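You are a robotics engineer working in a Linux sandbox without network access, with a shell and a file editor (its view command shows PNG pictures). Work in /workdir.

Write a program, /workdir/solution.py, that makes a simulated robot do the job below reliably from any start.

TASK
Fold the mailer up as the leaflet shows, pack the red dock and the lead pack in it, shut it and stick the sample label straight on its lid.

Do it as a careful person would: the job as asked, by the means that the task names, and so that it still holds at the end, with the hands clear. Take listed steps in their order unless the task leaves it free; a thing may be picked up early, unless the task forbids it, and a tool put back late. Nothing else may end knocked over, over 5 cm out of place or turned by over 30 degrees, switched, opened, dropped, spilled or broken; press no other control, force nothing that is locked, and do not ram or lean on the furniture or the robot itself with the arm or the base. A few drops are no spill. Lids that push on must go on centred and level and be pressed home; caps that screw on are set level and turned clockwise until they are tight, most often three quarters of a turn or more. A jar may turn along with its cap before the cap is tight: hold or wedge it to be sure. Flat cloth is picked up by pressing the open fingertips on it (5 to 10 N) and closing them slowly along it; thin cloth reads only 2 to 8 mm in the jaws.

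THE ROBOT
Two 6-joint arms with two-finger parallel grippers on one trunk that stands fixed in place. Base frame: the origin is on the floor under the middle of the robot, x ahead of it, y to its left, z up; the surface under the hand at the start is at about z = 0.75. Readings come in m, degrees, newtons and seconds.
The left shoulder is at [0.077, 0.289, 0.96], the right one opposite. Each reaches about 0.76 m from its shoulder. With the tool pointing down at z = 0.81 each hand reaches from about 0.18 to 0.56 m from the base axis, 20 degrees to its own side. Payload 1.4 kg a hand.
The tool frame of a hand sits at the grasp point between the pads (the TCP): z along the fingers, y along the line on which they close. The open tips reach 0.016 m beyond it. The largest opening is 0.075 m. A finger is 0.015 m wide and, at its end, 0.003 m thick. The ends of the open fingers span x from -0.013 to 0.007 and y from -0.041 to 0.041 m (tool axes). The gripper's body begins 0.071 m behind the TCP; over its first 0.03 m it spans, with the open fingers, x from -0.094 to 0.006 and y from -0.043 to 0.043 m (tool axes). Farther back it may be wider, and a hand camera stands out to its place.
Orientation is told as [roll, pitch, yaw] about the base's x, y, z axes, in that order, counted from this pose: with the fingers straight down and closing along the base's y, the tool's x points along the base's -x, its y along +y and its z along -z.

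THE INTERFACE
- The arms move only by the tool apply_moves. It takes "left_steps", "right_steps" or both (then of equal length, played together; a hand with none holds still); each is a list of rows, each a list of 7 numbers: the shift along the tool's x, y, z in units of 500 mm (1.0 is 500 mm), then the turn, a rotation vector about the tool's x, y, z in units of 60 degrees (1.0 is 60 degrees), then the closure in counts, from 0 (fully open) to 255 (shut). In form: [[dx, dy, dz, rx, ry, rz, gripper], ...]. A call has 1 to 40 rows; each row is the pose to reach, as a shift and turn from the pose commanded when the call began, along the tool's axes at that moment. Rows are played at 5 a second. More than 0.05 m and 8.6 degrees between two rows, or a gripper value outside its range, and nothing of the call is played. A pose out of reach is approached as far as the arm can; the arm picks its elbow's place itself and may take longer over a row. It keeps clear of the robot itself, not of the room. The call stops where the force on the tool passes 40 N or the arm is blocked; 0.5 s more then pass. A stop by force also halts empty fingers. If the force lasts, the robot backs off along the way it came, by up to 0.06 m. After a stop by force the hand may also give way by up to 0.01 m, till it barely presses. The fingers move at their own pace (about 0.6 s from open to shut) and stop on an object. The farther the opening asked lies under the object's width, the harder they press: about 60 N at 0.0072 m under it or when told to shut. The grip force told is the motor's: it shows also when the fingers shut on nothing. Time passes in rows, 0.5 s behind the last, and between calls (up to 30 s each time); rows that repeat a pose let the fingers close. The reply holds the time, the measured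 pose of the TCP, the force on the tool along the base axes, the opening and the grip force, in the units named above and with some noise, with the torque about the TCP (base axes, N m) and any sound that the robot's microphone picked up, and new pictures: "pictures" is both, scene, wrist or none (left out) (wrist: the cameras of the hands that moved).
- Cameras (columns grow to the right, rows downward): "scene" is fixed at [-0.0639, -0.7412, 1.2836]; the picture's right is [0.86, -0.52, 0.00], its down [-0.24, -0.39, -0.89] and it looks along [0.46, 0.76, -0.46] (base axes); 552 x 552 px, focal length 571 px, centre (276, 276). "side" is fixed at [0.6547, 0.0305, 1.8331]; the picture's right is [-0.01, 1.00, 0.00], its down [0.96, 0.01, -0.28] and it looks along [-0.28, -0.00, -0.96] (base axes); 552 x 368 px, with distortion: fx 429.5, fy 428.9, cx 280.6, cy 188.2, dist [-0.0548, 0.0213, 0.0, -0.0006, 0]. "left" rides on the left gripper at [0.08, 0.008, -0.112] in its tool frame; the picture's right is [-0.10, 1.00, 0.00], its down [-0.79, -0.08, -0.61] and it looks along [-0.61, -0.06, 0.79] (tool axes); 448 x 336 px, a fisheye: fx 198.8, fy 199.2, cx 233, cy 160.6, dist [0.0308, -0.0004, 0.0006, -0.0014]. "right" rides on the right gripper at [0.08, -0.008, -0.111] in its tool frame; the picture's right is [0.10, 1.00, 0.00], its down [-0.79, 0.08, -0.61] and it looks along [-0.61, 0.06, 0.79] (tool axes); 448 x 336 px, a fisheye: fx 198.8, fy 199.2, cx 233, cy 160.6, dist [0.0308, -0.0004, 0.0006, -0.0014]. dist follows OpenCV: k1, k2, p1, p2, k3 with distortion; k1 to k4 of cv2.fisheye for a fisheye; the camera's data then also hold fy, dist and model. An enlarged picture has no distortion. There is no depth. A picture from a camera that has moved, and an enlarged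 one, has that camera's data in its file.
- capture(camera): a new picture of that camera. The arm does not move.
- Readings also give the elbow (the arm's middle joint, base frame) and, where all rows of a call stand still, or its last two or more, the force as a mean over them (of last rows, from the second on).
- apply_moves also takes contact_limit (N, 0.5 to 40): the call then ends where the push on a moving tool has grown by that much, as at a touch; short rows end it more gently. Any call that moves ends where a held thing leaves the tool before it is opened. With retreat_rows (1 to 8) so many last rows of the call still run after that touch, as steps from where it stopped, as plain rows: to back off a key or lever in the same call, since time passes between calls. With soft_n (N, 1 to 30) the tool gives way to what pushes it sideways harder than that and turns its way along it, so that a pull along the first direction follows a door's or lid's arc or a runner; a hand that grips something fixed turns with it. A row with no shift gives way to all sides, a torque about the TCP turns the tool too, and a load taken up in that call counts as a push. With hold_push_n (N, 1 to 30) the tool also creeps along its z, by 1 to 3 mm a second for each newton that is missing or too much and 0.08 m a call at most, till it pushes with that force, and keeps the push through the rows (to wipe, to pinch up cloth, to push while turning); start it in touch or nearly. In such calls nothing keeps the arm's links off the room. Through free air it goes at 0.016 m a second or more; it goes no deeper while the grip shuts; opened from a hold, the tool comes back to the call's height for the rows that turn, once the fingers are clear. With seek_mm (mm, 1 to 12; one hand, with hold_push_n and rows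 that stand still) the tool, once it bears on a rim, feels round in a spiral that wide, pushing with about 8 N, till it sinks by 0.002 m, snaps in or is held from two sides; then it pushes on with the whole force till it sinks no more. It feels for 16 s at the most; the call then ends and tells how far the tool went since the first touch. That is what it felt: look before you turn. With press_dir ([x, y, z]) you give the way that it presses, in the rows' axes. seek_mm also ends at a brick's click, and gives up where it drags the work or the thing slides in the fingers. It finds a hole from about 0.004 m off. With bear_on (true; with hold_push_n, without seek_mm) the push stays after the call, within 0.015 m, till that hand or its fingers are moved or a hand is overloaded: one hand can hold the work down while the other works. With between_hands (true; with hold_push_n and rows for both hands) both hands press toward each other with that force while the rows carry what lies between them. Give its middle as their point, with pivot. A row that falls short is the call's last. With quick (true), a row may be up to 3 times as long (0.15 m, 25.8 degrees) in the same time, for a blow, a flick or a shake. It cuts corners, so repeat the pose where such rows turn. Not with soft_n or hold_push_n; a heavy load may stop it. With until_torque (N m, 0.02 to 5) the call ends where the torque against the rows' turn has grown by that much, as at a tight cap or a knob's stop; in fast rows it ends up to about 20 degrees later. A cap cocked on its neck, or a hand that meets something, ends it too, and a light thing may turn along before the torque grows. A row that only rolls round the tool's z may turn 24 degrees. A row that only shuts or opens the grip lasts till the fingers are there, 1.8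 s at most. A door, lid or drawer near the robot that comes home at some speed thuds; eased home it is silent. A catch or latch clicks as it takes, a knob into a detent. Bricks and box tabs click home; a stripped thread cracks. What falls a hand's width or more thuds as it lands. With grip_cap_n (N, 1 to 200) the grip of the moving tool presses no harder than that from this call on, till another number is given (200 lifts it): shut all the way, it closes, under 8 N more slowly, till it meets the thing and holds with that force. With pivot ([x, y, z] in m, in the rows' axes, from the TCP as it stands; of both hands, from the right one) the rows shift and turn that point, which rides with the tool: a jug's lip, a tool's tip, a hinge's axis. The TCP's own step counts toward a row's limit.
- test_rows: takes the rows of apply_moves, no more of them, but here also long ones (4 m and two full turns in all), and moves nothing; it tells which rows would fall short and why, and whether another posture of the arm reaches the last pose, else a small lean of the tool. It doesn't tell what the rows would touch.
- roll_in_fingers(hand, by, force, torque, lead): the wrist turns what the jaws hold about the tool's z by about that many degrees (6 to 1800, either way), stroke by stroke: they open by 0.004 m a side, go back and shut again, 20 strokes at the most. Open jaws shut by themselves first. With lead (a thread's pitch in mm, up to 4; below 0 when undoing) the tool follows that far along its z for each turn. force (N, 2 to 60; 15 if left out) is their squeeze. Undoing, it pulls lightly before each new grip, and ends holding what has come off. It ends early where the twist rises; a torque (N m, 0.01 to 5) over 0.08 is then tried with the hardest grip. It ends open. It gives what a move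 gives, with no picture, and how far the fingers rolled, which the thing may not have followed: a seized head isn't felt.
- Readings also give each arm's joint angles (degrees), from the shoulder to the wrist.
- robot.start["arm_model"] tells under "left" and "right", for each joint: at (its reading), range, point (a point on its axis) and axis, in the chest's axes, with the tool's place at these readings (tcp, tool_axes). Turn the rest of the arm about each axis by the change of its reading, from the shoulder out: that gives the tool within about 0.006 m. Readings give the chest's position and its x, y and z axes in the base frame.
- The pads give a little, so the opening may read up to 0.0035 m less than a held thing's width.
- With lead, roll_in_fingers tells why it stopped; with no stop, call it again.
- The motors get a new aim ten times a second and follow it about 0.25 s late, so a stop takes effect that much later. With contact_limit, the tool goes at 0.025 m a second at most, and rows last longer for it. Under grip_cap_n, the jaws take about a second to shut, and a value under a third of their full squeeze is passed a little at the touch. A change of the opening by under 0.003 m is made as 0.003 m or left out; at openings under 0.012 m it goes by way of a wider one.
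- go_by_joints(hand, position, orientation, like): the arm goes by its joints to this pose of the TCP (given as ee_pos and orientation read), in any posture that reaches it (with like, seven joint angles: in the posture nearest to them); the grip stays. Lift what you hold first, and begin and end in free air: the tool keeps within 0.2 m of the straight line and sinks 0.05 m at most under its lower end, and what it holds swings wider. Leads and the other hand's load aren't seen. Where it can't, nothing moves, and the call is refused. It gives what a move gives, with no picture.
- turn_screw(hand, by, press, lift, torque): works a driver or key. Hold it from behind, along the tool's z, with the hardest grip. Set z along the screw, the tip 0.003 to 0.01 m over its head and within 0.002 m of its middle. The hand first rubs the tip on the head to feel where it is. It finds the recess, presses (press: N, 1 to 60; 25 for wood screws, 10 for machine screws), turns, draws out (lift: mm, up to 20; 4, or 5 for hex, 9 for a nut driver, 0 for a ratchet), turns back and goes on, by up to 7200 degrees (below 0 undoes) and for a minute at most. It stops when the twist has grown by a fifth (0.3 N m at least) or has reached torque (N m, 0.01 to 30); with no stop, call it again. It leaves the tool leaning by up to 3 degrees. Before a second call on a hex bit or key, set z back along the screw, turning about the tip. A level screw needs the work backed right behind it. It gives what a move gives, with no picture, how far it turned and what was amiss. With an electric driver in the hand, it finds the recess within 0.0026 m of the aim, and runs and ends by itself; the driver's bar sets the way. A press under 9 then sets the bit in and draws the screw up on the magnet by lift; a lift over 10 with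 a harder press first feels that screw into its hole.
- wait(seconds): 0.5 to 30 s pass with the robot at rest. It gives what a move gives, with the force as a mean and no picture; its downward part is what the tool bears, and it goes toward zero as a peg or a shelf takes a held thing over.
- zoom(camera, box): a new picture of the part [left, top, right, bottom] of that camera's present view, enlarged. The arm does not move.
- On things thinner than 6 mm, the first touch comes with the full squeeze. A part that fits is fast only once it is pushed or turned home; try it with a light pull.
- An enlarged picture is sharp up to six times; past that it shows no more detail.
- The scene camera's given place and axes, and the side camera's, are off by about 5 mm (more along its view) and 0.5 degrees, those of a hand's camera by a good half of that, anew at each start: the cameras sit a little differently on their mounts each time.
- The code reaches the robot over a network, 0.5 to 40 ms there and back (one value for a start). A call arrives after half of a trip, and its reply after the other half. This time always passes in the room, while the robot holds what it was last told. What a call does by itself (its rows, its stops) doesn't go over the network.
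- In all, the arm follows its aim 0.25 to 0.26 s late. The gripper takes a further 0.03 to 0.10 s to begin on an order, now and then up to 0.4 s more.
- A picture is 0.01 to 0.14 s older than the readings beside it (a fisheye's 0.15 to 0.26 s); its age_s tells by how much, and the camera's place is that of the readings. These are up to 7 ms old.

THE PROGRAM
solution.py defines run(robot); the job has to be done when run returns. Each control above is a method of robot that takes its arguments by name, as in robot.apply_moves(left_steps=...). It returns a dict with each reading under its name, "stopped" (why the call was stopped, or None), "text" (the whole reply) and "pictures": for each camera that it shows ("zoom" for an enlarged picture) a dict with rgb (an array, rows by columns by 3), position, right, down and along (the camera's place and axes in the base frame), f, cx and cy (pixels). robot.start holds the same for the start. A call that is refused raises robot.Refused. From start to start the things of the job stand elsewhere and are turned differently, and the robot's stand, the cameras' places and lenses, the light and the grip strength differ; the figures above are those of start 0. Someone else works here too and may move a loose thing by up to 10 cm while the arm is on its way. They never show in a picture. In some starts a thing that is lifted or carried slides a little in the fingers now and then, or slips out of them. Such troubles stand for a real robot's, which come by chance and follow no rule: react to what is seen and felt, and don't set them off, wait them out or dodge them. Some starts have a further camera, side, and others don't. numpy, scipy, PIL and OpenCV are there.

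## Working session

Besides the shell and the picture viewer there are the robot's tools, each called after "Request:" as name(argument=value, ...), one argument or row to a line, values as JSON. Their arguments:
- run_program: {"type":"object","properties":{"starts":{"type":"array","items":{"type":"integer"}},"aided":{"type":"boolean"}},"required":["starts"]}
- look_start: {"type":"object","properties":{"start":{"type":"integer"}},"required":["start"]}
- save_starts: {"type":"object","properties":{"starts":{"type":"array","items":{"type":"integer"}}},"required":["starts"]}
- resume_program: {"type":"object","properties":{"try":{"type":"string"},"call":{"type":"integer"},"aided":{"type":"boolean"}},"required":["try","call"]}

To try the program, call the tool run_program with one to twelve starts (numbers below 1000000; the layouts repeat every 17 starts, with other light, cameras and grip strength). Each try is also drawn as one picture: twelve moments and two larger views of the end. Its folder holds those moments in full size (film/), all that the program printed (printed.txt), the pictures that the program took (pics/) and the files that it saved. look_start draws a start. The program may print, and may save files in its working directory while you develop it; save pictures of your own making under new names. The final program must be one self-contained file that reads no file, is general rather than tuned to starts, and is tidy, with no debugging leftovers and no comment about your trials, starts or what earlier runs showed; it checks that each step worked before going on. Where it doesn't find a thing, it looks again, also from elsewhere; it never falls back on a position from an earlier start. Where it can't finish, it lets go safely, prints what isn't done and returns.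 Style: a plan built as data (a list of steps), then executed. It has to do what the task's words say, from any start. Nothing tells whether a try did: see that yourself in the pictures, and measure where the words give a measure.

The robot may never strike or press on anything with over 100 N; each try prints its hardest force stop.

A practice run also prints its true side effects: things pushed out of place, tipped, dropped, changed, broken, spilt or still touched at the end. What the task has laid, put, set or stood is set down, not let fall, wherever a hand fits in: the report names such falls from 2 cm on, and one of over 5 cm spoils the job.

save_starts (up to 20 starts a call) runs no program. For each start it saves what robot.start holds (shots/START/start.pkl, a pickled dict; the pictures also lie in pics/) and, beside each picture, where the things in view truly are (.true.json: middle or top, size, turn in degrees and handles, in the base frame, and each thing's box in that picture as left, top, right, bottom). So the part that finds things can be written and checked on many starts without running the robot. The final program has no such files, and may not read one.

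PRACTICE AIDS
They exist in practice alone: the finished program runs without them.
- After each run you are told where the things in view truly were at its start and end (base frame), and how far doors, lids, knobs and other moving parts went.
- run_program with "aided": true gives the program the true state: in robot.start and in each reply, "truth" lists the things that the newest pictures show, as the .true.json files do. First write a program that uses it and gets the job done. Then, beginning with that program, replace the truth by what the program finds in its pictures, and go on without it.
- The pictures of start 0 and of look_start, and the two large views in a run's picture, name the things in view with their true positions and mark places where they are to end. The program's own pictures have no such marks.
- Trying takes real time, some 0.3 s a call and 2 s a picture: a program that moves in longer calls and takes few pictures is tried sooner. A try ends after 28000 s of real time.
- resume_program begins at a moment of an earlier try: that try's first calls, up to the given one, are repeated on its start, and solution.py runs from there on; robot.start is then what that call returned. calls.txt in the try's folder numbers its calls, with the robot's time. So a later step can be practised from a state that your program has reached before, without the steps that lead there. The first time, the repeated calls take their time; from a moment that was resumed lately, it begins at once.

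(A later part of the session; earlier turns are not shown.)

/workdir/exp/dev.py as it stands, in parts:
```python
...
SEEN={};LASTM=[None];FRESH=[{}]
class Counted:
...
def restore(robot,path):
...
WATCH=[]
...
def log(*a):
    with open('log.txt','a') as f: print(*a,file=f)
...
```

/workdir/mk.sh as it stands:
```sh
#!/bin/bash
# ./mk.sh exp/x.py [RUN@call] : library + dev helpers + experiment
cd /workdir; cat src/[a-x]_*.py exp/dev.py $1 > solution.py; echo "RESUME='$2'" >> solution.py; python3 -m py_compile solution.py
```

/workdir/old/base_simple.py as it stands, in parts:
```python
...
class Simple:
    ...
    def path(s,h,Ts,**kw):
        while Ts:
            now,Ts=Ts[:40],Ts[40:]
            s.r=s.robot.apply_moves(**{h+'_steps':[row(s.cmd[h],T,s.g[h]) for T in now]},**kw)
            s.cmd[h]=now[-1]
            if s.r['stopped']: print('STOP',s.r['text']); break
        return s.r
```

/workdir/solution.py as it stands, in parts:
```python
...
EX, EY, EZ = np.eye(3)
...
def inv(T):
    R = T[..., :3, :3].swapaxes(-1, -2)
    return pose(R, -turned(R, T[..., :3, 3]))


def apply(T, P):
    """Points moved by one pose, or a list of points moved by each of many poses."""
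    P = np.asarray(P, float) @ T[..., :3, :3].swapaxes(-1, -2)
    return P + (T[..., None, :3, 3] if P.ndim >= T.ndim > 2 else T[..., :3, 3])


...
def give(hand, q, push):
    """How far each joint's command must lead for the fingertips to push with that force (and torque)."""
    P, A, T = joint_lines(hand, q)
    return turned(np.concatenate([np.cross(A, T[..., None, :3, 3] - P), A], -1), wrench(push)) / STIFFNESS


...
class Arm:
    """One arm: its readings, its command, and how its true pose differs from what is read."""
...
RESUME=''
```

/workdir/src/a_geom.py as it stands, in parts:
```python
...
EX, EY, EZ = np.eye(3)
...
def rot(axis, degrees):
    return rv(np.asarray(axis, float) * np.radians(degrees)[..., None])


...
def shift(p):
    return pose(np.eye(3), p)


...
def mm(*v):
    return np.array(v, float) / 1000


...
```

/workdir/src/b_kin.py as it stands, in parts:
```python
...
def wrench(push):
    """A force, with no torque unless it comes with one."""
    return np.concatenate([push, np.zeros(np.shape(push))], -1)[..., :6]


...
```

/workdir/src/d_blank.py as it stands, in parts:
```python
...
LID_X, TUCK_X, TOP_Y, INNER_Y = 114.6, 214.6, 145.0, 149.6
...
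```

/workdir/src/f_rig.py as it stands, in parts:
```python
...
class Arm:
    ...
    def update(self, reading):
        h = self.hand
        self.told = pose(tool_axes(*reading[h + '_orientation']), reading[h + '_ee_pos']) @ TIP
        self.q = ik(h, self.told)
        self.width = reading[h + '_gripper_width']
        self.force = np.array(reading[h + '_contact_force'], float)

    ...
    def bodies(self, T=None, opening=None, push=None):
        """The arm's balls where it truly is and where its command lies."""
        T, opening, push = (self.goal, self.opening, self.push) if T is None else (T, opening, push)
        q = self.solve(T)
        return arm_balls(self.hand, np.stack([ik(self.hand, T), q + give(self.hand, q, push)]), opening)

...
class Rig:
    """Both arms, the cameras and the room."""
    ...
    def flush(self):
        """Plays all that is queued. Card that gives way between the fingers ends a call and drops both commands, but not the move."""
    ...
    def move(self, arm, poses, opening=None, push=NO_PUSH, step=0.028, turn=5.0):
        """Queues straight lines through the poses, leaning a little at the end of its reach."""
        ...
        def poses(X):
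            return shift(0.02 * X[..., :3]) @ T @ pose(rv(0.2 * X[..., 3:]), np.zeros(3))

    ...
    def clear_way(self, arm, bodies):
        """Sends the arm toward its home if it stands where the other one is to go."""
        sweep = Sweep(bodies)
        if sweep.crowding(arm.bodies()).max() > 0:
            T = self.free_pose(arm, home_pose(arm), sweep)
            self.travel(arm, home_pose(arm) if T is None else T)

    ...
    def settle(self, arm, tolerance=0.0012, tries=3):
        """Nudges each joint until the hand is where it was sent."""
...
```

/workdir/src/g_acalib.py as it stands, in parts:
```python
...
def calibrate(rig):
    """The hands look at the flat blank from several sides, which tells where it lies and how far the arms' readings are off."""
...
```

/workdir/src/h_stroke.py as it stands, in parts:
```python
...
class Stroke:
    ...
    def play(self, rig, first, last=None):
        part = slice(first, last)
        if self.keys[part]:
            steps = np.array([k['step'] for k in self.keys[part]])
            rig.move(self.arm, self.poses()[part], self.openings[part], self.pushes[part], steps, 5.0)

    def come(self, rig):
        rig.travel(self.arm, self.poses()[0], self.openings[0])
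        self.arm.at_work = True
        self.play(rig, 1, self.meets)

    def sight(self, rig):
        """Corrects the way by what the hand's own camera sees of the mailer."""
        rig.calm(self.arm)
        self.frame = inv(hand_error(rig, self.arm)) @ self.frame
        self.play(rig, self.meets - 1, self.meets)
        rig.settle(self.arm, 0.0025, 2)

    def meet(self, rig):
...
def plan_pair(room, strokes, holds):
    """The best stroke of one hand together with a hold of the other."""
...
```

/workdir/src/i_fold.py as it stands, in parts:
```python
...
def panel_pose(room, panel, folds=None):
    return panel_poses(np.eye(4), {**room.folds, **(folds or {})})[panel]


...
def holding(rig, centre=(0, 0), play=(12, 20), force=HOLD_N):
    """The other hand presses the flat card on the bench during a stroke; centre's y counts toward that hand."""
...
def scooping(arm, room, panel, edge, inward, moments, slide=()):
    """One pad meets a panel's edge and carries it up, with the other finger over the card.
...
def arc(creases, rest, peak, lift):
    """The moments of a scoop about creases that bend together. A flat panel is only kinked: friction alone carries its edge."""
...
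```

Request:
run_program(
  starts=[74,69,45,34],
  aided=true,
)

```text
start 74: the program ran to its end; ended at 78 s after 62 calls; force stops 1, the hardest at 40 N; side effects: sample box is still touched; sample box front is still touched; picture: runs/086_start74/film.png
truly, at the start (base frame, m): mailer middle [0.363, 0.039, 0.751], turned -59.0 degrees; red dock middle [0.366, -0.193, 0.778], turned -153.0 degrees; mailer inside top [0.366, 0.041, 0.752], turned -59.0 degrees; lead pack middle [0.404, -0.278, 0.764], turned -159.0 degrees; sample label middle [0.334, 0.44, 0.825], turned -112.0 degrees; mailer left outer wall middle [0.304, 0.136, 0.751], turned to -0.0 degrees (shut 90.0, open 0.0); mailer left wall top middle [0.287, 0.166, 0.751], turned to -0.0 degrees (shut 90.0, open 0.0); mailer left inner wall middle [0.27, 0.195, 0.751], turned to -0.0 degrees (shut 90.0, open 0.0); mailer left back ear middle [0.38, 0.168, 0.751], turned to 0.0 degrees (shut 90.0, open 0.0); mailer left front ear middle [0.241, 0.084, 0.751], turned to -0.0 degrees (shut 90.0, open 0.0); mailer back wall middle [0.434, 0.082, 0.751], turned to -0.0 degrees (shut 90.0, open 0.0); mailer front wall middle [0.292, -0.003, 0.751], turned to 0.0 degrees (shut 90.0, open 0.0); mailer left lid wing middle [0.455, 0.207, 0.751], turned to 0.0 degrees (shut 90.0, open 0.0); mailer right front ear middle [0.345, -0.089, 0.751], turned to -0.0 degrees (shut 90.0, open 0.0); mailer lid middle [0.504, 0.124, 0.751], turned to -0.0 degrees (shut 90.0, open 0.0); sample tray middle [0.384, -0.235, 0.756], turned -156.0 degrees
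truly, at the end (base frame, m): mailer middle [0.364, 0.04, 0.751], turned -59.0 degrees; red dock middle [0.366, -0.193, 0.778], turned -153.0 degrees; mailer inside top [0.367, 0.042, 0.752], turned -59.0 degrees; lead pack middle [0.404, -0.278, 0.764], turned -159.0 degrees; mailer front wall middle [0.293, -0.003, 0.751], turned to 0.0 degrees (shut 90.0, open 0.0); mailer right front ear middle [0.347, -0.088, 0.751], turned to 0.0 degrees (shut 90.0, open 0.0); mailer back wall middle [0.435, 0.083, 0.751], turned to 0.0 degrees (shut 90.0, open 0.0); mailer left outer wall middle [0.305, 0.137, 0.751], turned to 0.0 degrees (shut 90.0, open 0.0); mailer left back ear middle [0.381, 0.169, 0.751], turned to 0.2 degrees (shut 90.0, open 0.0); mailer right outer wall middle [0.422, -0.056, 0.751], turned to 0.0 degrees (shut 90.0, open 0.0); mailer left front ear middle [0.242, 0.084, 0.751], turned to 0.1 degrees (shut 90.0, open 0.0); mailer left wall top middle [0.287, 0.166, 0.751], turned to 0.0 degrees (shut 90.0, open 0.0); mailer right back ear middle [0.485, -0.004, 0.751], turned to 0.1 degrees (shut 90.0, open 0.0); mailer right wall top middle [0.44, -0.086, 0.751], turned to -0.0 degrees (shut 90.0, open 0.0); mailer lid middle [0.504, 0.126, 0.751], turned to -0.0 degrees (shut 90.0, open 0.0); mailer left inner wall middle [0.27, 0.195, 0.751], turned to 0.0 degrees (shut 90.0, open 0.0)
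truly, parts that move: mailer left outer wall turns from 90 (shut) to 0 (open) degrees: -0 at the start, -0 to -0 on the way, 0 at the end; mailer left wall top turns from 90 (shut) to 0 (open) degrees: -0 at the start, -0 to -0 on the way, 0 at the end; mailer left inner wall turns from 90 (shut) to 0 (open) degrees: -0 at the start, -0 to -0 on the way, 0 at the end; mailer left back ear turns from 90 (shut) to 0 (open) degrees: 0 at the start, 0 to 0.2 on the way, 0.2 at the end; mailer left front ear turns from 90 (shut) to 0 (open) degrees: -0 at the start, -0 to 0.1 on the way, 0.1 at the end; mailer back wall turns from 90 (shut) to 0 (open) degrees: -0 at the start, -0 to -0 on the way, 0 at the end; mailer front wall turns from 90 (shut) to 0 (open) degrees: 0 at the start, 0 to 11.1 on the way, 0 at the end; mailer left lid wing turns from 90 (shut) to 0 (open) degrees: 0 at the start, 0 to 0 on the way, 0 at the end

start 69: the program ran to its end; ended at 210 s after 183 calls; force stops 0; side effects: sample box is still touched; picture: runs/086_start69/film.png
truly, at the start (base frame, m): mailer middle [0.475, 0.033, 0.751], turned -146.0 degrees; red dock middle [0.434, -0.323, 0.778], turned 87.0 degrees; mailer inside top [0.477, 0.03, 0.752], turned -146.0 degrees; lead pack middle [0.342, -0.313, 0.764], turned 81.0 degrees; sample label middle [0.56, 0.38, 0.825], turned -138.0 degrees; mailer right front ear middle [0.346, 0.045, 0.751], turned to -0.0 degrees (shut 90.0, open 0.0); mailer front wall middle [0.429, 0.102, 0.751], turned to 0.0 degrees (shut 90.0, open 0.0); mailer right outer wall middle [0.381, -0.03, 0.751], turned to -0.0 degrees (shut 90.0, open 0.0); mailer right wall top middle [0.352, -0.049, 0.751], turned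 to -0.0 degrees (shut 90.0, open 0.0); mailer right inner wall middle [0.324, -0.067, 0.751], turned to -0.0 degrees (shut 90.0, open 0.0); mailer left front ear middle [0.513, 0.157, 0.751], turned to -0.0 degrees (shut 90.0, open 0.0); mailer right back ear middle [0.436, -0.09, 0.751], turned to 0.0 degrees (shut 90.0, open 0.0); mailer back wall middle [0.521, -0.036, 0.751], turned to -0.0 degrees (shut 90.0, open 0.0); mailer left outer wall middle [0.568, 0.096, 0.751], turned to -0.0 degrees (shut 90.0, open 0.0); sample tray middle [0.39, -0.318, 0.756], turned 84.0 degrees; mailer left wall top middle [0.597, 0.115, 0.751], turned to -0.0 degrees (shut 90.0, open 0.0)
truly, at the end (base frame, m): mailer middle [0.475, 0.033, 0.751], turned -146.0 degrees; red dock middle [0.434, -0.323, 0.778], turned 87.0 degrees; mailer inside top [0.478, 0.029, 0.752], turned -146.0 degrees; lead pack middle [0.342, -0.313, 0.764], turned 81.0 degrees; sample label middle [0.56, 0.38, 0.825], turned -138.0 degrees; mailer front wall middle [0.43, 0.102, 0.751], turned to 0.0 degrees (shut 90.0, open 0.0); mailer left front ear middle [0.515, 0.156, 0.751], turned to 0.0 degrees (shut 90.0, open 0.0); mailer back wall middle [0.521, -0.037, 0.751], turned to 0.0 degrees (shut 90.0, open 0.0); mailer right outer wall middle [0.381, -0.03, 0.751], turned to 0.0 degrees (shut 90.0, open 0.0); mailer right back ear middle [0.436, -0.091, 0.751], turned to 0.0 degrees (shut 90.0, open 0.0); mailer left outer wall middle [0.57, 0.095, 0.751], turned to 0.0 degrees (shut 90.0, open 0.0); mailer right front ear middle [0.347, 0.045, 0.751], turned to 0.0 degrees (shut 90.0, open 0.0); mailer left back ear middle [0.604, 0.021, 0.751], turned to 0.0 degrees (shut 90.0, open 0.0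); mailer right wall top middle [0.353, -0.049, 0.751], turned to -0.0 degrees (shut 90.0, open 0.0); mailer left wall top middle [0.598, 0.114, 0.751], turned to -0.0 degrees (shut 90.0, open 0.0); mailer lid middle [0.567, -0.105, 0.751], turned to -0.0 degrees (shut 90.0, open 0.0)
truly, parts that move: mailer right front ear turns from 90 (shut) to 0 (open) degrees: -0 at the start, -0 to -0 on the way, 0 at the end; mailer front wall turns from 90 (shut) to 0 (open) degrees: 0 at the start, 0 to 11 on the way, 0 at the end; mailer right outer wall turns from 90 (shut) to 0 (open) degrees: -0 at the start, -0 to -0 on the way, 0 at the end; mailer right wall top turns from 90 (shut) to 0 (open) degrees: -0 at the start, -0 to -0 on the way, -0 at the end; mailer right inner wall turns from 90 (shut) to 0 (open) degrees: -0 at the start, -0 to -0 on the way, -0 at the end; mailer left front ear turns from 90 (shut) to 0 (open) degrees: -0 at the start, -0 to -0 on the way, 0 at the end; mailer right back ear turns from 90 (shut) to 0 (open) degrees: 0 at the start, 0 to 0 on the way, 0 at the end; mailer back wall turns from 90 (shut) to 0 (open) degrees: -0 at the start, -0 to -0 on the way, 0 at the end

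start 45: the program ran to its end; ended at 83 s after 64 calls; force stops 1, the hardest at 40 N; side effects: sample box is still touched; picture: runs/086_start45/film.png
truly, at the start (base frame, m): mailer middle [0.299, -0.054, 0.751], turned -118.0 degrees; red dock middle [0.29, -0.374, 0.778], turned -72.0 degrees; mailer inside top [0.303, -0.056, 0.752], turned -118.0 degrees; lead pack middle [0.38, -0.35, 0.764], turned -78.0 degrees; sample label middle [0.424, 0.238, 0.825], turned -80.0 degrees; mailer left front ear middle [0.276, 0.073, 0.751], turned to -0.0 degrees (shut 90.0, open 0.0); mailer front wall middle [0.227, -0.015, 0.751], turned to 0.0 degrees (shut 90.0, open 0.0); mailer right back ear middle [0.323, -0.182, 0.751], turned to 0.0 degrees (shut 90.0, open 0.0); mailer left outer wall middle [0.353, 0.045, 0.751], turned to -0.0 degrees (shut 90.0, open 0.0); mailer right lid wing middle [0.399, -0.218, 0.751], turned to 0.0 degrees (shut 90.0, open 0.0); mailer right wall top middle [0.23, -0.184, 0.751], turned to -0.0 degrees (shut 90.0, open 0.0); mailer right inner wall middle [0.214, -0.214, 0.751], turned to -0.0 degrees (shut 90.0, open 0.0); mailer right outer wall middle [0.246, -0.154, 0.751], turned to -0.0 degrees (shut 90.0, open 0.0); mailer left wall top middle [0.369, 0.075, 0.751], turned to -0.0 degrees (shut 90.0, open 0.0); sample tray middle [0.333, -0.362, 0.756], turned -75.0 degrees; mailer left inner wall middle [0.385, 0.105, 0.751], turned to -0.0 degrees (shut 90.0, open 0.0)
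truly, at the end (base frame, m): mailer middle [0.3, -0.055, 0.751], turned -119.0 degrees; red dock middle [0.29, -0.374, 0.778], turned -72.0 degrees; mailer inside top [0.304, -0.057, 0.752], turned -119.0 degrees; lead pack middle [0.38, -0.35, 0.764], turned -78.0 degrees; sample label middle [0.424, 0.238, 0.825], turned -80.0 degrees; mailer front wall middle [0.228, -0.015, 0.751], turned to 0.0 degrees (shut 90.0, open 0.0); mailer left front ear middle [0.277, 0.073, 0.751], turned to 0.0 degrees (shut 90.0, open 0.0); mailer back wall middle [0.373, -0.094, 0.751], turned to 0.0 degrees (shut 90.0, open 0.0); mailer right outer wall middle [0.246, -0.154, 0.751], turned to 0.0 degrees (shut 90.0, open 0.0); mailer right back ear middle [0.324, -0.182, 0.751], turned to 0.1 degrees (shut 90.0, open 0.0); mailer left outer wall middle [0.354, 0.045, 0.751], turned to 0.0 degrees (shut 90.0, open 0.0); mailer right front ear middle [0.181, -0.104, 0.751], turned to 0.1 degrees (shut 90.0, open 0.0); mailer left back ear middle [0.42, -0.005, 0.751], turned to 0.0 degrees (shut 90.0, open 0.0); mailer right wall top middle [0.23, -0.184, 0.751], turned to 0.0 degrees (shut 90.0, open 0.0); mailer left wall top middle [0.371, 0.075, 0.751], turned to -0.0 degrees (shut 90.0, open 0.0); mailer lid middle [0.445, -0.133, 0.751], turned to -0.0 degrees (shut 90.0, open 0.0)
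truly, parts that move: mailer left front ear turns from 90 (shut) to 0 (open) degrees: -0 at the start, -0 to -0 on the way, 0 at the end; mailer front wall turns from 90 (shut) to 0 (open) degrees: 0 at the start, 0 to 0.1 on the way, 0 at the end; mailer right back ear turns from 90 (shut) to 0 (open) degrees: 0 at the start, 0 to 0.1 on the way, 0.1 at the end; mailer left outer wall turns from 90 (shut) to 0 (open) degrees: -0 at the start, -0 to -0 on the way, 0 at the end; mailer right lid wing turns from 90 (shut) to 0 (open) degrees: 0 at the start, 0 to 0 on the way, 0 at the end; mailer right wall top turns from 90 (shut) to 0 (open) degrees: -0 at the start, -0 to -0 on the way, 0 at the end; mailer right inner wall turns from 90 (shut) to 0 (open) degrees: -0 at the start, -0 to -0 on the way, -0 at the end; mailer right outer wall turns from 90 (shut) to 0 (open) degrees: -0 at the start, -0 to -0 on the way, 0 at the end

start 34: the program ran to its end; ended at 226 s after 200 calls; force stops 0; side effects: sample box is still touched; picture: runs/086_start34/film.png
truly, at the start (base frame, m): mailer middle [0.377, 0.041, 0.751], turned -106.0 degrees; red dock middle [0.244, -0.265, 0.778], turned -106.0 degrees; mailer inside top [0.381, 0.04, 0.752], turned -106.0 degrees; lead pack middle [0.332, -0.296, 0.764], turned -112.0 degrees; sample label middle [0.466, 0.32, 0.825], turned -70.0 degrees; mailer left front ear middle [0.326, 0.161, 0.751], turned to -0.0 degrees (shut 90.0, open 0.0); mailer front wall middle [0.297, 0.064, 0.751], turned to 0.0 degrees (shut 90.0, open 0.0); mailer left outer wall middle [0.408, 0.15, 0.751], turned to -0.0 degrees (shut 90.0, open 0.0); mailer left wall top middle [0.417, 0.183, 0.751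], turned to -0.0 degrees (shut 90.0, open 0.0); mailer left inner wall middle [0.426, 0.215, 0.751], turned to -0.0 degrees (shut 90.0, open 0.0); mailer right front ear middle [0.271, -0.033, 0.751], turned to -0.0 degrees (shut 90.0, open 0.0); mailer left back ear middle [0.482, 0.116, 0.751], turned to 0.0 degrees (shut 90.0, open 0.0); mailer right inner wall middle [0.327, -0.133, 0.751], turned to -0.0 degrees (shut 90.0, open 0.0); mailer back wall middle [0.457, 0.019, 0.751], turned to -0.0 degrees (shut 90.0, open 0.0); mailer right wall top middle [0.336, -0.1, 0.751], turned to -0.0 degrees (shut 90.0, open 0.0); mailer right outer wall middle [0.346, -0.067, 0.751], turned to -0.0 degrees (shut 90.0, open 0.0)
truly, at the end (base frame, m): mailer middle [0.384, 0.042, 0.751], turned -108.0 degrees; red dock middle [0.244, -0.265, 0.778], turned -106.0 degrees; mailer inside top [0.388, 0.041, 0.752], turned -108.0 degrees; lead pack middle [0.332, -0.296, 0.764], turned -112.0 degrees; sample label middle [0.466, 0.32, 0.825], turned -70.0 degrees; mailer front wall middle [0.305, 0.067, 0.751], turned to 0.0 degrees (shut 90.0, open 0.0); mailer left front ear middle [0.337, 0.163, 0.751], turned to 0.3 degrees (shut 90.0, open 0.0); mailer back wall middle [0.463, 0.017, 0.751], turned to 0.0 degrees (shut 90.0, open 0.0); mailer right outer wall middle [0.349, -0.066, 0.751], turned to 0.0 degrees (shut 90.0, open 0.0); mailer right back ear middle [0.43, -0.079, 0.751], turned to 0.2 degrees (shut 90.0, open 0.0); mailer right front ear middle [0.276, -0.029, 0.751], turned to 0.2 degrees (shut 90.0, open 0.0); mailer right wall top middle [0.339, -0.098, 0.751], turned to 0.0 degrees (shut 90.0, open 0.0); mailer left outer wall middle [0.418, 0.15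, 0.751], turned to 0.0 degrees (shut 90.0, open 0.0); mailer left back ear middle [0.492, 0.113, 0.751], turned to 0.1 degrees (shut 90.0, open 0.0); mailer left wall top middle [0.429, 0.182, 0.751], turned to -0.0 degrees (shut 90.0, open 0.0); mailer right inner wall middle [0.329, -0.13, 0.751], turned to 0.0 degrees (shut 90.0, open 0.0)
truly, parts that move: mailer left front ear turns from 90 (shut) to 0 (open) degrees: -0 at the start, -0 to 0.3 on the way, 0.3 at the end; mailer front wall turns from 90 (shut) to 0 (open) degrees: 0 at the start, 0 to 1.3 on the way, 0 at the end; mailer left outer wall turns from 90 (shut) to 0 (open) degrees: -0 at the start, -0 to 0.1 on the way, 0 at the end; mailer left wall top turns from 90 (shut) to 0 (open) degrees: -0 at the start, -0 to -0 on the way, -0 at the end; mailer left inner wall turns from 90 (shut) to 0 (open) degrees: -0 at the start, -0 to -0 on the way, -0 at the end; mailer right front ear turns from 90 (shut) to 0 (open) degrees: -0 at the start, -0 to 0.2 on the way, 0.2 at the end; mailer left back ear turns from 90 (shut) to 0 (open) degrees: 0 at the start, 0 to 0.1 on the way, 0.1 at the end; mailer right inner wall turns from 90 (shut) to 0 (open) degrees: -0 at the start, -0 to -0 on the way, 0 at the end
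```

```bash
cd /workdir && grep -h '^V\|^rest\|plan\|Error\|Trouble' runs/086*/log.txt | cut -c1-120
```

```text
   plan left 0 0.13 [-0.2 -0.2  0.1 -0.   0.6] 0.1 [ 1.1  0.7 -0.3 -0.  -0.8]
V (3.5, 4.4, 6.1, 8) 0/0 0/0 0/0 0/0
V (7, 7, 7, 8) 1/0 0/0 1/1 0/0
V (7, 7, 7, 2) 0/0 0/0 0/0 0/0
V (5, 9, 9, 8) 0/0 0/0 0/0 0/0
V (5, 9, 9, 2) 0/0 0/0 0/0 0/0
rest 0.0
   plan left 0 0.39 [-1.  -0.   0.7  0.1  1.3] 0.11 [ 0.6  0.6  0.3  0.1 -0.2]
    raise Trouble('a move fell short: %s' % (reply['stopped'] or 'out of reach'))
<run_path>.Trouble: a move fell short: stopped in row 3 (right hand): the force on the tool passed its limit at 40 N (th
   plan left 0 0.33 [-0.   0.  -0.1 -0.1  0.2] 0.09 [ 0.3  0.8 -0.1 -0.3 -0.4]
V (3.5, 4.4, 6.1, 8) 1/1 1/0 5/8 4/8
V (7, 7, 7, 8) 4/8 5/9 0/0 4/0
V (7, 7, 7, 2) 4/0 2/1 6/9 7/11
V (5, 9, 9, 8) 3/1 5/8 2/1 2/0
V (5, 9, 9, 2) 3/8 3/1 4/8 4/8
rest 0.0
   plan right 0 0.07 [0. 0. 0. 0. 0.] 0.11 [-0.8  0.6 -0.1 -0.4  0.5]
    raise Trouble('a move fell short: %s' % (reply['stopped'] or 'out of reach'))
<run_path>.Trouble: a move fell short: stopped in row 3 (left hand): the force on the tool passed its limit at 40 N (the
```

```bash
cd /workdir && grep 'feel\|near\|cal' runs/086_start34/log.txt | head -40 | tr -d '\n' | sed 's/    feel//g'; echo; grep -A8 '## raise the front' runs/074_start34/log.txt | head -30 | cut -c1-90;  grep -A9 '## raise the front' runs/081_start49/log.txt | grep 'plan\|==\|TROUB' | head -12 | cut -c1-90
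```

```text
cal 12 2 0.8306383449181008 [np.int64(0), np.int64(0)]   near 0.61 [-0.7  0.6 -2.7] [ 1.1  0.5 -0. ] [-1.2] [-0.] [-5.   3.6] [-1.2] [-0.1] [5.  3.9] [-1.] [-0.1] [5.  4.2] [-1.3] [-0.2] [-5.   4.2] [-1.2] [-0.2] [-5.   3.6] [-1.2] [0.] [-5.   4.1] [-1.2] [-0.1] [5.  4.3] [-1.1] [-0.2] [3.9 4.4] [-1.1] [-0.] [-5.   3.8] [-1.2] [-0.1] [5.  3.1] [-1.1] [-0.1] [-5.   4.4] [-1.1] [-0.3] [-5.  5.] [-1.3] [0.]
## raise the front wall
   plan left 0 0.13 [-0.2 -0.2  0.2 -0.1  0.6] 0.1 [ 1.1  0.7 -0.3 -0.  -0.8]
   near 0.65 [-1.4  0.9 -2.4] [ 1.2  0.6 -0.1]
    feel [-0.7]
    feel [2.9 2.1]
     4 @49 [-1. -1.  1.] [0.] 4 [6] 4/0 w 52 50
     5 @50 [-50.   7. -18.] [0.3] 1 [13] 1/0 w 51 50
== @56 t84 q0.63/1  M 372 57 -13
## raise the front wall
   plan left 0 0.13 [-0.2 -0.1  0.  -0.2  0.5] 0.2 [ 0.8  1.3 -0.4  0.1 -0.4]
   near 0.64 [-2.6  1.5 -3. ] [1.2 0.4 0.1]
    feel [-1.1]
    feel [-0.2]
    feel [-5.   4.9]
     4 @64 [-29.   1.  -9.] [0.] 1 [6] 1/0 w 51 50
== @70 t104 q0.64/1  M 372 57 -13
## raise the front wall
   plan left 0 0.21 [-0.2 -0.2 -0.2 -0.2  0.5] 0.19 [ 1.4  0.7 -0.  -0.1 -0.7]
   near 0.62 [-2.5  1.8 -3.5] [1.2 0.2 0.2]
    feel [-2.1]
    feel [-0.3]
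    feel [-5.  5.]
     4 @79 [-8. -1. -1.] [0.] 4 [6] 4/0 w 50 50
     5 @80 [-8. -2.  1.] [-0.5] 10 [13] 10/0 w 50 50
     6 @81 [-7. -2.  3.] [-0.7] 15 [20] 15/0 w 50 50
--
## raise the front wall
   plan left 0 0.0 [-0.3  0.1  0.   0.   0.1] 0.2 [ 1.   0.9 -0.1  0.3 -0.9]
   near 0.63 [-2.4  1.9 -3.1] [1.  0.3 0.1]
    feel [-1.5]
   plan left 0 0.14 [ 0.1  0.1  0.5 -0.  -0.5] 0.1 [ 1.4  0.6  0.8 -0.1 -1.3]
   plan right 0 0.07 [ 0.6  0.3 -0.1 -0.2 -0.2] 0.0 [-1.   1.3  0.1  0.4  0.9]
TROUBLE the right hand lost its way
   plan right 0 0.23 [ 0.8  0.4 -0.3  0.2 -0.3] 0.2 [-1.   1.1 -0.2  0.5  0.3]
TROUBLE the mailer is not as it was
== @95 t137 q0.51/1 front=4 M 339 81 16
   plan right 0 0.06 [ 0.9  0.1  0.1 -0.1 -0.1] 0.0 [-1.   2.1  0.2 -0.1  0.7]
TROUBLE the right hand lost its way
== @113 t163 q0.52/1 front=4 M 342 81 16
   plan right 0 0.02 [ 0.8  0.6 -0.1 -0.2  0.1] 0.23 [-1.   1.2 -0.2  0.   0.6]
TROUBLE the right hand lost its way
== @130 t189 q0.51/1 front=4 FEL=2 M 339 81 16
```

```bash
cd /workdir && cat > /tmp/j2.py <<'E'
import sys,pickle;sys.path.insert(0,'/workdir')
from solution import *
A=pickle.load(open('/workdir/runs/%s/auto.pkl'%sys.argv[1],'rb'));h=sys.argv[2]
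for n in sorted(A):
    if int(sys.argv[3])<=n<=int(sys.argv[4]):
        S=pickle.loads(A[n]);a=Arm.__new__(Arm);a.__dict__=S[1][h];d=np.degrees;M=inv(S[4]['M']);P=M@a.pose
        f=[(apply(P,s*a.width/2*EY)*1e3).round(1) for s in (1,-1)];f.sort(key=lambda p:p[0])
        print(n,f[0],f[1][2],'miss',((M@a.goal-P)[:3,3]*1e3).round(),'push',(M[:3,:3]@a.push[:3]).round(),'net',d(a.command-a.q-give(h,a.aim,a.push)).round(1),a.lean.round().astype(int))
E
python3 /tmp/j2.py 086_start34 left 40 72
```

```text
40 [-128.6   39.6    1.5] 6.0 miss [ 6. -1.  0.] push [ 0. -0. -2.] net [-0.4  1.4  0.2 -1.7 -0.9 -0.6] [-1  1  1 -1 -1 -1]
41 [-126.9   41.7    0.8] 4.3 miss [12. -4.  1.] push [ 4. -0. -2.] net [-0.4  1.3 -1.1 -1.7 -0.8 -0.6] [-1  1 -1  1 -1 -1]
42 [-91.6  36.9  13.7] 24.0 miss [-27.   5.  -8.] push [4. 0. 0.] net [-0.1 -0.5  1.2  5.3 -1.2 -1. ] [-1 -1  1  1 -1 -1]
43 [-63.8  34.4  33.1] 47.4 miss [-53.   7. -22.] push [6. 0. 1.] net [ 0.6  0.1  1.7  8.2 -1.5 -0.9] [-1 -1 -1  1 -1 -1]
44 [-125.6   40.8   23.1] 28.9 miss [-2.  1. -2.] push [0. 0. 0.] net [ 0.  -0.4  0.6  0.5 -0.7 -0. ] [ 1 -1  1  1 -1  1]
45 [-127.2   39.8   10.2] 14.9 miss [ 5. -2.  1.] push [0. 0. 0.] net [ 0.4  1.2 -1.  -1.2 -0.5 -0.1] [ 1  1 -1 -1 -1  0]
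46 [-119.9   37.2   10.4] 15.9 miss [-2.  1. -0.] push [0. 0. 0.] net [ 0.4  0.9 -0.6 -1.1 -0.5 -0. ] [ 1  1 -1 -1 -1  0]
47 [-120.7   37.1   10. ] 15.6 miss [-2.  1.  0.] push [0. 0. 0.] net [ 0.3 -0.9  0.4 -0.8 -0.6 -0.1] [ 1 -1  1 -1 -1  0]
48 [-129.4   39.7    1.6] 5.9 miss [ 7. -2.  1.] push [ 0. -0. -2.] net [-0.1  1.1  0.1 -1.5 -0.1 -0.2] [ 0  1  1 -1  0 -1]
49 [-129.4   39.7    1.5] 5.8 miss [ 7. -2.  0.] push [ 0. -0. -2.] net [-0.1  1.3  0.1 -1.8 -0.1 -0.2] [ 0  1  1 -1  0 -1]
50 [-109.6   41.8    1.3] 7.0 miss [-5. -4. -0.] push [ 7. -0. -2.] net [ 0.4  0.6  0.3  0.2 -1.1 -0.3] [-1  1 -1  1 -1 -1]
51 [-108.8   42.7    3.5] 9.1 miss [-1. -1.  4.] push [7. 0. 0.] net [-0.5 -1.7 -0.7  1.6 -1.3 -1.1] [-1 -1 -1  1 -1 -1]
52 [-41.7  33.1  37.2] 53.5 miss [-65.   8. -27.] push [7. 0. 1.] net [ 0.5  0.1  2.1 10.2 -1.9 -1.4] [-1 -1 -1  1 -1 -1]
53 [-115.7   43.2   18.2] 24.0 miss [-2. -1.  3.] push [0. 0. 0.] net [ 0.5 -1.3  0.   1.9 -0.6  0.2] [ 1 -1  1  1 -1  1]
54 [-126.    39.5    9. ] 13.7 miss [ 4. -1.  2.] push [0. 0. 0.] net [ 0.4  0.8  0.4 -1.  -0.2  0.5] [ 1  1  1 -1  0  1]
55 [-122.6   39.6    9.3] 14.6 miss [ 0. -2.  1.] push [0. 0. 0.] net [ 0.7 -1.  -0.9 -0.6 -0.3  0.5] [ 1 -1 -1 -1  0  1]
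56 [-126.    39.3    1.7] 6.2 miss [ 4. -1.  1.] push [ 0. -0. -2.] net [ 0.4  0.8  0.4 -1.5  0.  -0. ] [ 1  1  1 -1  0  0]
57 [-125.9   39.1    1.6] 6.1 miss [ 4. -1.  0.] push [ 0. -0. -2.] net [ 0.3  0.9  0.7 -2.  -0.1 -0.1] [ 1  1  1 -1  0  0]
58 [-108.5   42.     1.6] 8.2 miss [-6. -4. -1.] push [ 7. -0. -2.] net [ 0.1  1.3 -0.7  1.4 -1.5 -0.7] [-1  1 -1  1  0 -1]
59 [-53.1  36.1  24.6] 39.1 miss [-55.   5. -21.] push [7. 0. 0.] net [ 0.5 -0.1  1.8  8.3 -1.9 -1.2] [-1 -1 -1  1 -1 -1]
60 [-43.4  34.8  34.7] 51.0 miss [-63.   7. -24.] push [7. 0. 1.] net [ 0.5 -0.   1.4 11.  -2.2 -1.5] [-1 -1 -1  1 -1 -1]
61 [-117.6   43.8   20.2] 25.7 miss [ 0. -2.  1.] push [0. 0. 0.] net [ 0.4 -0.8  0.1  1.  -0.8 -0. ] [ 1 -1  1  1 -1  1]
62 [-124.2   40.5    8.8] 13.8 miss [ 2. -2.  2.] push [0. 0. 0.] net [ 0.6  0.7  0.4 -0.8 -0.5  0.8] [ 1  1  1 -1 -1  1]
63 [-122.8   38.1    9.7] 15.1 miss [0. 0. 1.] push [0. 0. 0.] net [ 0.5 -1.1  0.4 -0.6 -0.6  0.7] [ 1 -1  1 -1 -1  1]
64 [-128.3   39.6    1.5] 5.9 miss [ 6. -2.  1.] push [ 0. -0. -2.] net [-0.1  1.   0.2 -1.5 -0.5 -0.4] [ 0  1  1 -1 -1  0]
65 [-128.3   39.7    1.3] 5.7 miss [ 6. -2.  0.] push [ 0. -0. -2.] net [-0.1  1.3  0.2 -1.8 -0.5 -0.4] [ 0  1  1 -1 -1  0]
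66 [-126.1   42.3    0.6] 3.8 miss [12. -4.  1.] push [ 5. -0. -2.] net [ 0.   1.  -0.7 -2.1 -0.5 -0.1] [-1  1 -1  1 -1 -1]
67 [-54.8  36.3  25.1] 41.5 miss [-63.   5. -23.] push [9. 0. 0.] net [ 0.5  0.1  2.3 11.  -2.9 -1.7] [-1 -1  1  1 -1 -1]
68 [-34.7  33.1  41.6] 60.9 miss [-81.   8. -33.] push [9. 0. 1.] net [ 0.7  0.1  2.3 13.6 -3.1 -1.9] [-1 -1 -1  1 -1 -1]
69 [-125.7   43.9   19.3] 25.0 miss [-2. -2.  1.] push [0. 0. 0.] net [ 0.5 -1.   0.2  1.3 -0.8 -0.4] [ 1 -1  1  1 -1  1]
70 [-124.4   39.9    8.3] 13.1 miss [ 2. -2.  2.] push [0. 0. 0.] net [ 0.6  0.5 -0.6 -0.8 -0.5  0.1] [ 1  1 -1 -1 -1  0]
71 [-121.2   37.7    9.4] 15.1 miss [-1.  0.  1.] push [0. 0. 0.] net [ 0.5 -1.4 -0.7 -0.2 -0.6  0.1] [ 1 -1 -1 -1 -1  0]
72 [-128.    39.     1.6] 6.0 miss [ 6. -1.  1.] push [ 0. -0. -2.] net [-0.1  0.9  0.5 -1.6 -0.2 -0.2] [ 0  1  1 -1  0 -1]
```

```bash
cd /workdir && cat > exp/q1.py <<'E'
def main(robot):
    rig=restore(robot,RESUME)[0] if RESUME else Rig(Counted(robot));room=rig.room
    if not RESUME: calibrate(rig)
    WATCH[:]=['front']
    strokes=[s for arm in rig.arms.values() for s in scooping(arm,room,'front',mm(-LID_X,arm.s*36,0),EX,arc(['front'],0,90,2.8),[mm(0,8,0)])]
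    st,hold=plan_pair(room,strokes,holding(rig,(22,0),force=19));arm=st.arm
    rig.clear_way(arm,hold.bodies());hold.come(rig);hold.meet(rig);st.come(rig);st.sight(rig)
    frame=st.frame;x0=st.x.copy();keys=st.keys;R={}
    V=[(4,50,6),(2.5,66,6),(2.5,50,6),(2.5,66,8.5)]*6
    for v in V:
      try:
        st.frame=frame;st.x=np.r_[0,0,0,0,x0[4]];st.openings[:]=v[1]/1e3
        st.keys=[dict(k,axes=rot(-EY,v[0]-4)@k['axes'],opening=v[1]/1e3) for k in keys]
        st.keys[st.meets+1].update(push=wrench(np.array([3.5,0,-2])),feel=np.zeros((0,3)))
        st.play(rig,1,2);rig.settle(arm,0.0025,2);st.meet(rig);out=[]
        for p in (3.5,4.5,5.5,v[2]): rig.move(arm,arm.goal,None,st.frame[:3,:3]@[p,0,-2])
        rig.flush();m=((arm.pose-arm.goal)[:3,3]@st.frame[:3,:3])*[1,1,0];out.append(m[0]*1e3);st.frame=st.frame@shift(np.clip(m,-.005,.005))
        for n,a in zip(range(st.works,st.leaves),(6,12)):
            T=panel_pose(room,'front',{'front':a})
            push=T[:3,:3]@(v[2]*EX+(2.8*a/20+(a>6)*.7)*EZ)
            rig.move(arm,st.poses()[n],None,st.frame[:3,:3]@push,0.002,5.0)
            rig.flush();out+=[round(SEEN['front'])]
        R.setdefault(v,[]).append('%d:%d/%d'%tuple(out))
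        rig.move(arm,shift(0.012*EZ)@st.poses()[1],None,step=0.015);rig.flush()
      except Trouble as t:
        log('V',t);st.play(rig,1,2);hold.play(rig,hold.works-2,hold.works);rig.flush()
    for v in R: log('V',v,*R[v])
    log('rest',SEEN['front'])
E
./mk.sh exp/q1.py
```

```text
(no output)
```

Request:
run_program(
  starts=[74,34,69],
  aided=true,
)

```text
start 74: the program ran to its end; ended at 275 s after 211 calls; force stops 0; side effects: sample box is still touched; picture: runs/087_start74/film.png
truly, at the start (base frame, m): mailer middle [0.363, 0.039, 0.751], turned -59.0 degrees; red dock middle [0.366, -0.193, 0.778], turned -153.0 degrees; mailer inside top [0.366, 0.041, 0.752], turned -59.0 degrees; lead pack middle [0.404, -0.278, 0.764], turned -159.0 degrees; sample label middle [0.334, 0.44, 0.825], turned -112.0 degrees; mailer left outer wall middle [0.304, 0.136, 0.751], turned to -0.0 degrees (shut 90.0, open 0.0); mailer left wall top middle [0.287, 0.166, 0.751], turned to -0.0 degrees (shut 90.0, open 0.0); mailer left inner wall middle [0.27, 0.195, 0.751], turned to -0.0 degrees (shut 90.0, open 0.0); mailer left back ear middle [0.38, 0.168, 0.751], turned to 0.0 degrees (shut 90.0, open 0.0); mailer left front ear middle [0.241, 0.084, 0.751], turned to -0.0 degrees (shut 90.0, open 0.0); mailer back wall middle [0.434, 0.082, 0.751], turned to -0.0 degrees (shut 90.0, open 0.0); mailer front wall middle [0.292, -0.003, 0.751], turned to 0.0 degrees (shut 90.0, open 0.0); mailer left lid wing middle [0.455, 0.207, 0.751], turned to 0.0 degrees (shut 90.0, open 0.0); mailer right front ear middle [0.345, -0.089, 0.751], turned to -0.0 degrees (shut 90.0, open 0.0); mailer lid middle [0.504, 0.124, 0.751], turned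 to -0.0 degrees (shut 90.0, open 0.0); sample tray middle [0.384, -0.235, 0.756], turned -156.0 degrees
truly, at the end (base frame, m): mailer middle [0.364, 0.039, 0.751], turned -59.0 degrees; red dock middle [0.366, -0.193, 0.778], turned -153.0 degrees; mailer inside top [0.368, 0.041, 0.752], turned -59.0 degrees; lead pack middle [0.404, -0.278, 0.764], turned -159.0 degrees; mailer front wall middle [0.294, -0.004, 0.751], turned to 0.0 degrees (shut 90.0, open 0.0); mailer back wall middle [0.435, 0.082, 0.751], turned to 0.0 degrees (shut 90.0, open 0.0); mailer right front ear middle [0.347, -0.089, 0.751], turned to 0.0 degrees (shut 90.0, open 0.0); mailer left back ear middle [0.381, 0.167, 0.751], turned to 0.0 degrees (shut 90.0, open 0.0); mailer left outer wall middle [0.306, 0.136, 0.751], turned to 0.0 degrees (shut 90.0, open 0.0); mailer right back ear middle [0.486, -0.005, 0.751], turned to 0.0 degrees (shut 90.0, open 0.0); mailer right outer wall middle [0.423, -0.058, 0.751], turned to 0.0 degrees (shut 90.0, open 0.0); mailer lid middle [0.505, 0.125, 0.751], turned to -0.0 degrees (shut 90.0, open 0.0); mailer left front ear middle [0.242, 0.083, 0.751], turned to 0.0 degrees (shut 90.0, open 0.0); mailer left wall top middle [0.288, 0.165, 0.751], turned to -0.0 degrees (shut 90.0, open 0.0); mailer right wall top middle [0.441, -0.087, 0.751], turned to -0.0 degrees (shut 90.0, open 0.0); mailer left lid wing middle [0.456, 0.207, 0.751], turned to 0.0 degrees (shut 90.0, open 0.0)
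truly, parts that move: mailer left outer wall turns from 90 (shut) to 0 (open) degrees: -0 at the start, -0 to -0 on the way, 0 at the end; mailer left wall top turns from 90 (shut) to 0 (open) degrees: -0 at the start, -0 to -0 on the way, -0 at the end; mailer left inner wall turns from 90 (shut) to 0 (open) degrees: -0 at the start, -0 to -0 on the way, -0 at the end; mailer left back ear turns from 90 (shut) to 0 (open) degrees: 0 at the start, 0 to 0 on the way, 0 at the end; mailer left front ear turns from 90 (shut) to 0 (open) degrees: -0 at the start, -0 to -0 on the way, 0 at the end; mailer back wall turns from 90 (shut) to 0 (open) degrees: -0 at the start, -0 to -0 on the way, 0 at the end; mailer front wall turns from 90 (shut) to 0 (open) degrees: 0 at the start, 0 to 9.9 on the way, 0 at the end; mailer left lid wing turns from 90 (shut) to 0 (open) degrees: 0 at the start, 0 to 0 on the way, 0 at the end

start 34: the program ran to its end; ended at 285 s after 210 calls; force stops 1, the hardest at 40 N; side effects: sample box is still touched; picture: runs/087_start34/film.png
truly, at the start (base frame, m): mailer middle [0.377, 0.041, 0.751], turned -106.0 degrees; red dock middle [0.244, -0.265, 0.778], turned -106.0 degrees; mailer inside top [0.381, 0.04, 0.752], turned -106.0 degrees; lead pack middle [0.332, -0.296, 0.764], turned -112.0 degrees; sample label middle [0.466, 0.32, 0.825], turned -70.0 degrees; mailer left front ear middle [0.326, 0.161, 0.751], turned to -0.0 degrees (shut 90.0, open 0.0); mailer front wall middle [0.297, 0.064, 0.751], turned to 0.0 degrees (shut 90.0, open 0.0); mailer left outer wall middle [0.408, 0.15, 0.751], turned to -0.0 degrees (shut 90.0, open 0.0); mailer left wall top middle [0.417, 0.183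, 0.751], turned to -0.0 degrees (shut 90.0, open 0.0); mailer left inner wall middle [0.426, 0.215, 0.751], turned to -0.0 degrees (shut 90.0, open 0.0); mailer right front ear middle [0.271, -0.033, 0.751], turned to -0.0 degrees (shut 90.0, open 0.0); mailer left back ear middle [0.482, 0.116, 0.751], turned to 0.0 degrees (shut 90.0, open 0.0); mailer right inner wall middle [0.327, -0.133, 0.751], turned to -0.0 degrees (shut 90.0, open 0.0); mailer back wall middle [0.457, 0.019, 0.751], turned to -0.0 degrees (shut 90.0, open 0.0); mailer right wall top middle [0.336, -0.1, 0.751], turned to -0.0 degrees (shut 90.0, open 0.0); mailer right outer wall middle [0.346, -0.067, 0.751], turned to -0.0 degrees (shut 90.0, open 0.0)
truly, at the end (base frame, m): mailer middle [0.384, 0.04, 0.751], turned -108.0 degrees; red dock middle [0.244, -0.265, 0.778], turned -106.0 degrees; mailer inside top [0.388, 0.038, 0.752], turned -108.0 degrees; lead pack middle [0.332, -0.296, 0.764], turned -112.0 degrees; sample label middle [0.466, 0.32, 0.825], turned -70.0 degrees; mailer front wall middle [0.306, 0.065, 0.751], turned to 0.3 degrees (shut 90.0, open 0.0); mailer back wall middle [0.464, 0.014, 0.751], turned to 0.0 degrees (shut 90.0, open 0.0); mailer left front ear middle [0.338, 0.16, 0.751], turned to 0.0 degrees (shut 90.0, open 0.0); mailer right outer wall middle [0.35, -0.068, 0.751], turned to 0.0 degrees (shut 90.0, open 0.0); mailer right back ear middle [0.431, -0.081, 0.751], turned to 0.2 degrees (shut 90.0, open 0.0); mailer left outer wall middle [0.419, 0.147, 0.751], turned to 0.0 degrees (shut 90.0, open 0.0); mailer right wall top middle [0.339, -0.101, 0.751], turned to 0.0 degrees (shut 90.0, open 0.0); mailer right front ear middle [0.276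, -0.031, 0.751], turned to 0.1 degrees (shut 90.0, open 0.0); mailer left back ear middle [0.493, 0.111, 0.751], turned to 0.1 degrees (shut 90.0, open 0.0); mailer left wall top middle [0.43, 0.18, 0.751], turned to -0.0 degrees (shut 90.0, open 0.0); mailer lid middle [0.541, -0.011, 0.751], turned to -0.0 degrees (shut 90.0, open 0.0)
truly, parts that move: mailer left front ear turns from 90 (shut) to 0 (open) degrees: -0 at the start, -0 to -0 on the way, 0 at the end; mailer front wall turns from 90 (shut) to 0 (open) degrees: 0 at the start, 0 to 12.7 on the way, 0.3 at the end; mailer left outer wall turns from 90 (shut) to 0 (open) degrees: -0 at the start, -0 to -0 on the way, 0 at the end; mailer left wall top turns from 90 (shut) to 0 (open) degrees: -0 at the start, -0 to -0 on the way, -0 at the end; mailer left inner wall turns from 90 (shut) to 0 (open) degrees: -0 at the start, -0 to -0 on the way, -0 at the end; mailer right front ear turns from 90 (shut) to 0 (open) degrees: -0 at the start, -0 to 0.2 on the way, 0.1 at the end; mailer left back ear turns from 90 (shut) to 0 (open) degrees: 0 at the start, 0 to 0.1 on the way, 0.1 at the end; mailer right inner wall turns from 90 (shut) to 0 (open) degrees: -0 at the start, -0 to -0 on the way, -0 at the end

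start 69: the program ran to its end; ended at 279 s after 210 calls; force stops 0; side effects: sample box is still touched; picture: runs/087_start69/film.png
truly, at the start (base frame, m): mailer middle [0.475, 0.033, 0.751], turned -146.0 degrees; red dock middle [0.434, -0.323, 0.778], turned 87.0 degrees; mailer inside top [0.477, 0.03, 0.752], turned -146.0 degrees; lead pack middle [0.342, -0.313, 0.764], turned 81.0 degrees; sample label middle [0.56, 0.38, 0.825], turned -138.0 degrees; mailer right front ear middle [0.346, 0.045, 0.751], turned to -0.0 degrees (shut 90.0, open 0.0); mailer front wall middle [0.429, 0.102, 0.751], turned to 0.0 degrees (shut 90.0, open 0.0); mailer right outer wall middle [0.381, -0.03, 0.751], turned to -0.0 degrees (shut 90.0, open 0.0); mailer right wall top middle [0.352, -0.049, 0.751], turned to -0.0 degrees (shut 90.0, open 0.0); mailer right inner wall middle [0.324, -0.067, 0.751], turned to -0.0 degrees (shut 90.0, open 0.0); mailer left front ear middle [0.513, 0.157, 0.751], turned to -0.0 degrees (shut 90.0, open 0.0); mailer right back ear middle [0.436, -0.09, 0.751], turned to 0.0 degrees (shut 90.0, open 0.0); mailer back wall middle [0.521, -0.036, 0.751], turned to -0.0 degrees (shut 90.0, open 0.0); mailer left outer wall middle [0.568, 0.096, 0.751], turned to -0.0 degrees (shut 90.0, open 0.0); sample tray middle [0.39, -0.318, 0.756], turned 84.0 degrees; mailer left wall top middle [0.597, 0.115, 0.751], turned to -0.0 degrees (shut 90.0, open 0.0)
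truly, at the end (base frame, m): mailer middle [0.476, 0.033, 0.751], turned -146.0 degrees; red dock middle [0.434, -0.323, 0.778], turned 87.0 degrees; mailer inside top [0.478, 0.03, 0.752], turned -146.0 degrees; lead pack middle [0.342, -0.313, 0.764], turned 81.0 degrees; sample label middle [0.56, 0.38, 0.825], turned -138.0 degrees; mailer front wall middle [0.431, 0.102, 0.751], turned to 0.0 degrees (shut 90.0, open 0.0); mailer back wall middle [0.522, -0.036, 0.751], turned to 0.0 degrees (shut 90.0, open 0.0); mailer left front ear middle [0.515, 0.156, 0.751], turned to 0.0 degrees (shut 90.0, open 0.0); mailer right outer wall middle [0.382, -0.03, 0.751], turned to 0.0 degrees (shut 90.0, open 0.0); mailer right back ear middle [0.437, -0.091, 0.751], turned to 0.0 degrees (shut 90.0, open 0.0); mailer left outer wall middle [0.57, 0.095, 0.751], turned to 0.0 degrees (shut 90.0, open 0.0); mailer left back ear middle [0.605, 0.021, 0.751], turned to 0.0 degrees (shut 90.0, open 0.0); mailer right front ear middle [0.347, 0.045, 0.751], turned to 0.0 degrees (shut 90.0, open 0.0); mailer right wall top middle [0.353, -0.048, 0.751], turned to -0.0 degrees (shut 90.0, open 0.0); mailer left wall top middle [0.599, 0.114, 0.751], turned to -0.0 degrees (shut 90.0, open 0.0); mailer lid middle [0.567, -0.104, 0.751], turned to -0.0 degrees (shut 90.0, open 0.0)
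truly, parts that move: mailer right front ear turns from 90 (shut) to 0 (open) degrees: -0 at the start, -0 to -0 on the way, 0 at the end; mailer front wall turns from 90 (shut) to 0 (open) degrees: 0 at the start, 0 to 11.3 on the way, 0 at the end; mailer right outer wall turns from 90 (shut) to 0 (open) degrees: -0 at the start, -0 to -0 on the way, 0 at the end; mailer right wall top turns from 90 (shut) to 0 (open) degrees: -0 at the start, -0 to -0 on the way, -0 at the end; mailer right inner wall turns from 90 (shut) to 0 (open) degrees: -0 at the start, -0 to -0 on the way, -0 at the end; mailer left front ear turns from 90 (shut) to 0 (open) degrees: -0 at the start, -0 to -0 on the way, 0 at the end; mailer right back ear turns from 90 (shut) to 0 (open) degrees: 0 at the start, 0 to 0 on the way, 0 at the end; mailer back wall turns from 90 (shut) to 0 (open) degrees: -0 at the start, -0 to -0 on the way, 0 at the end
```

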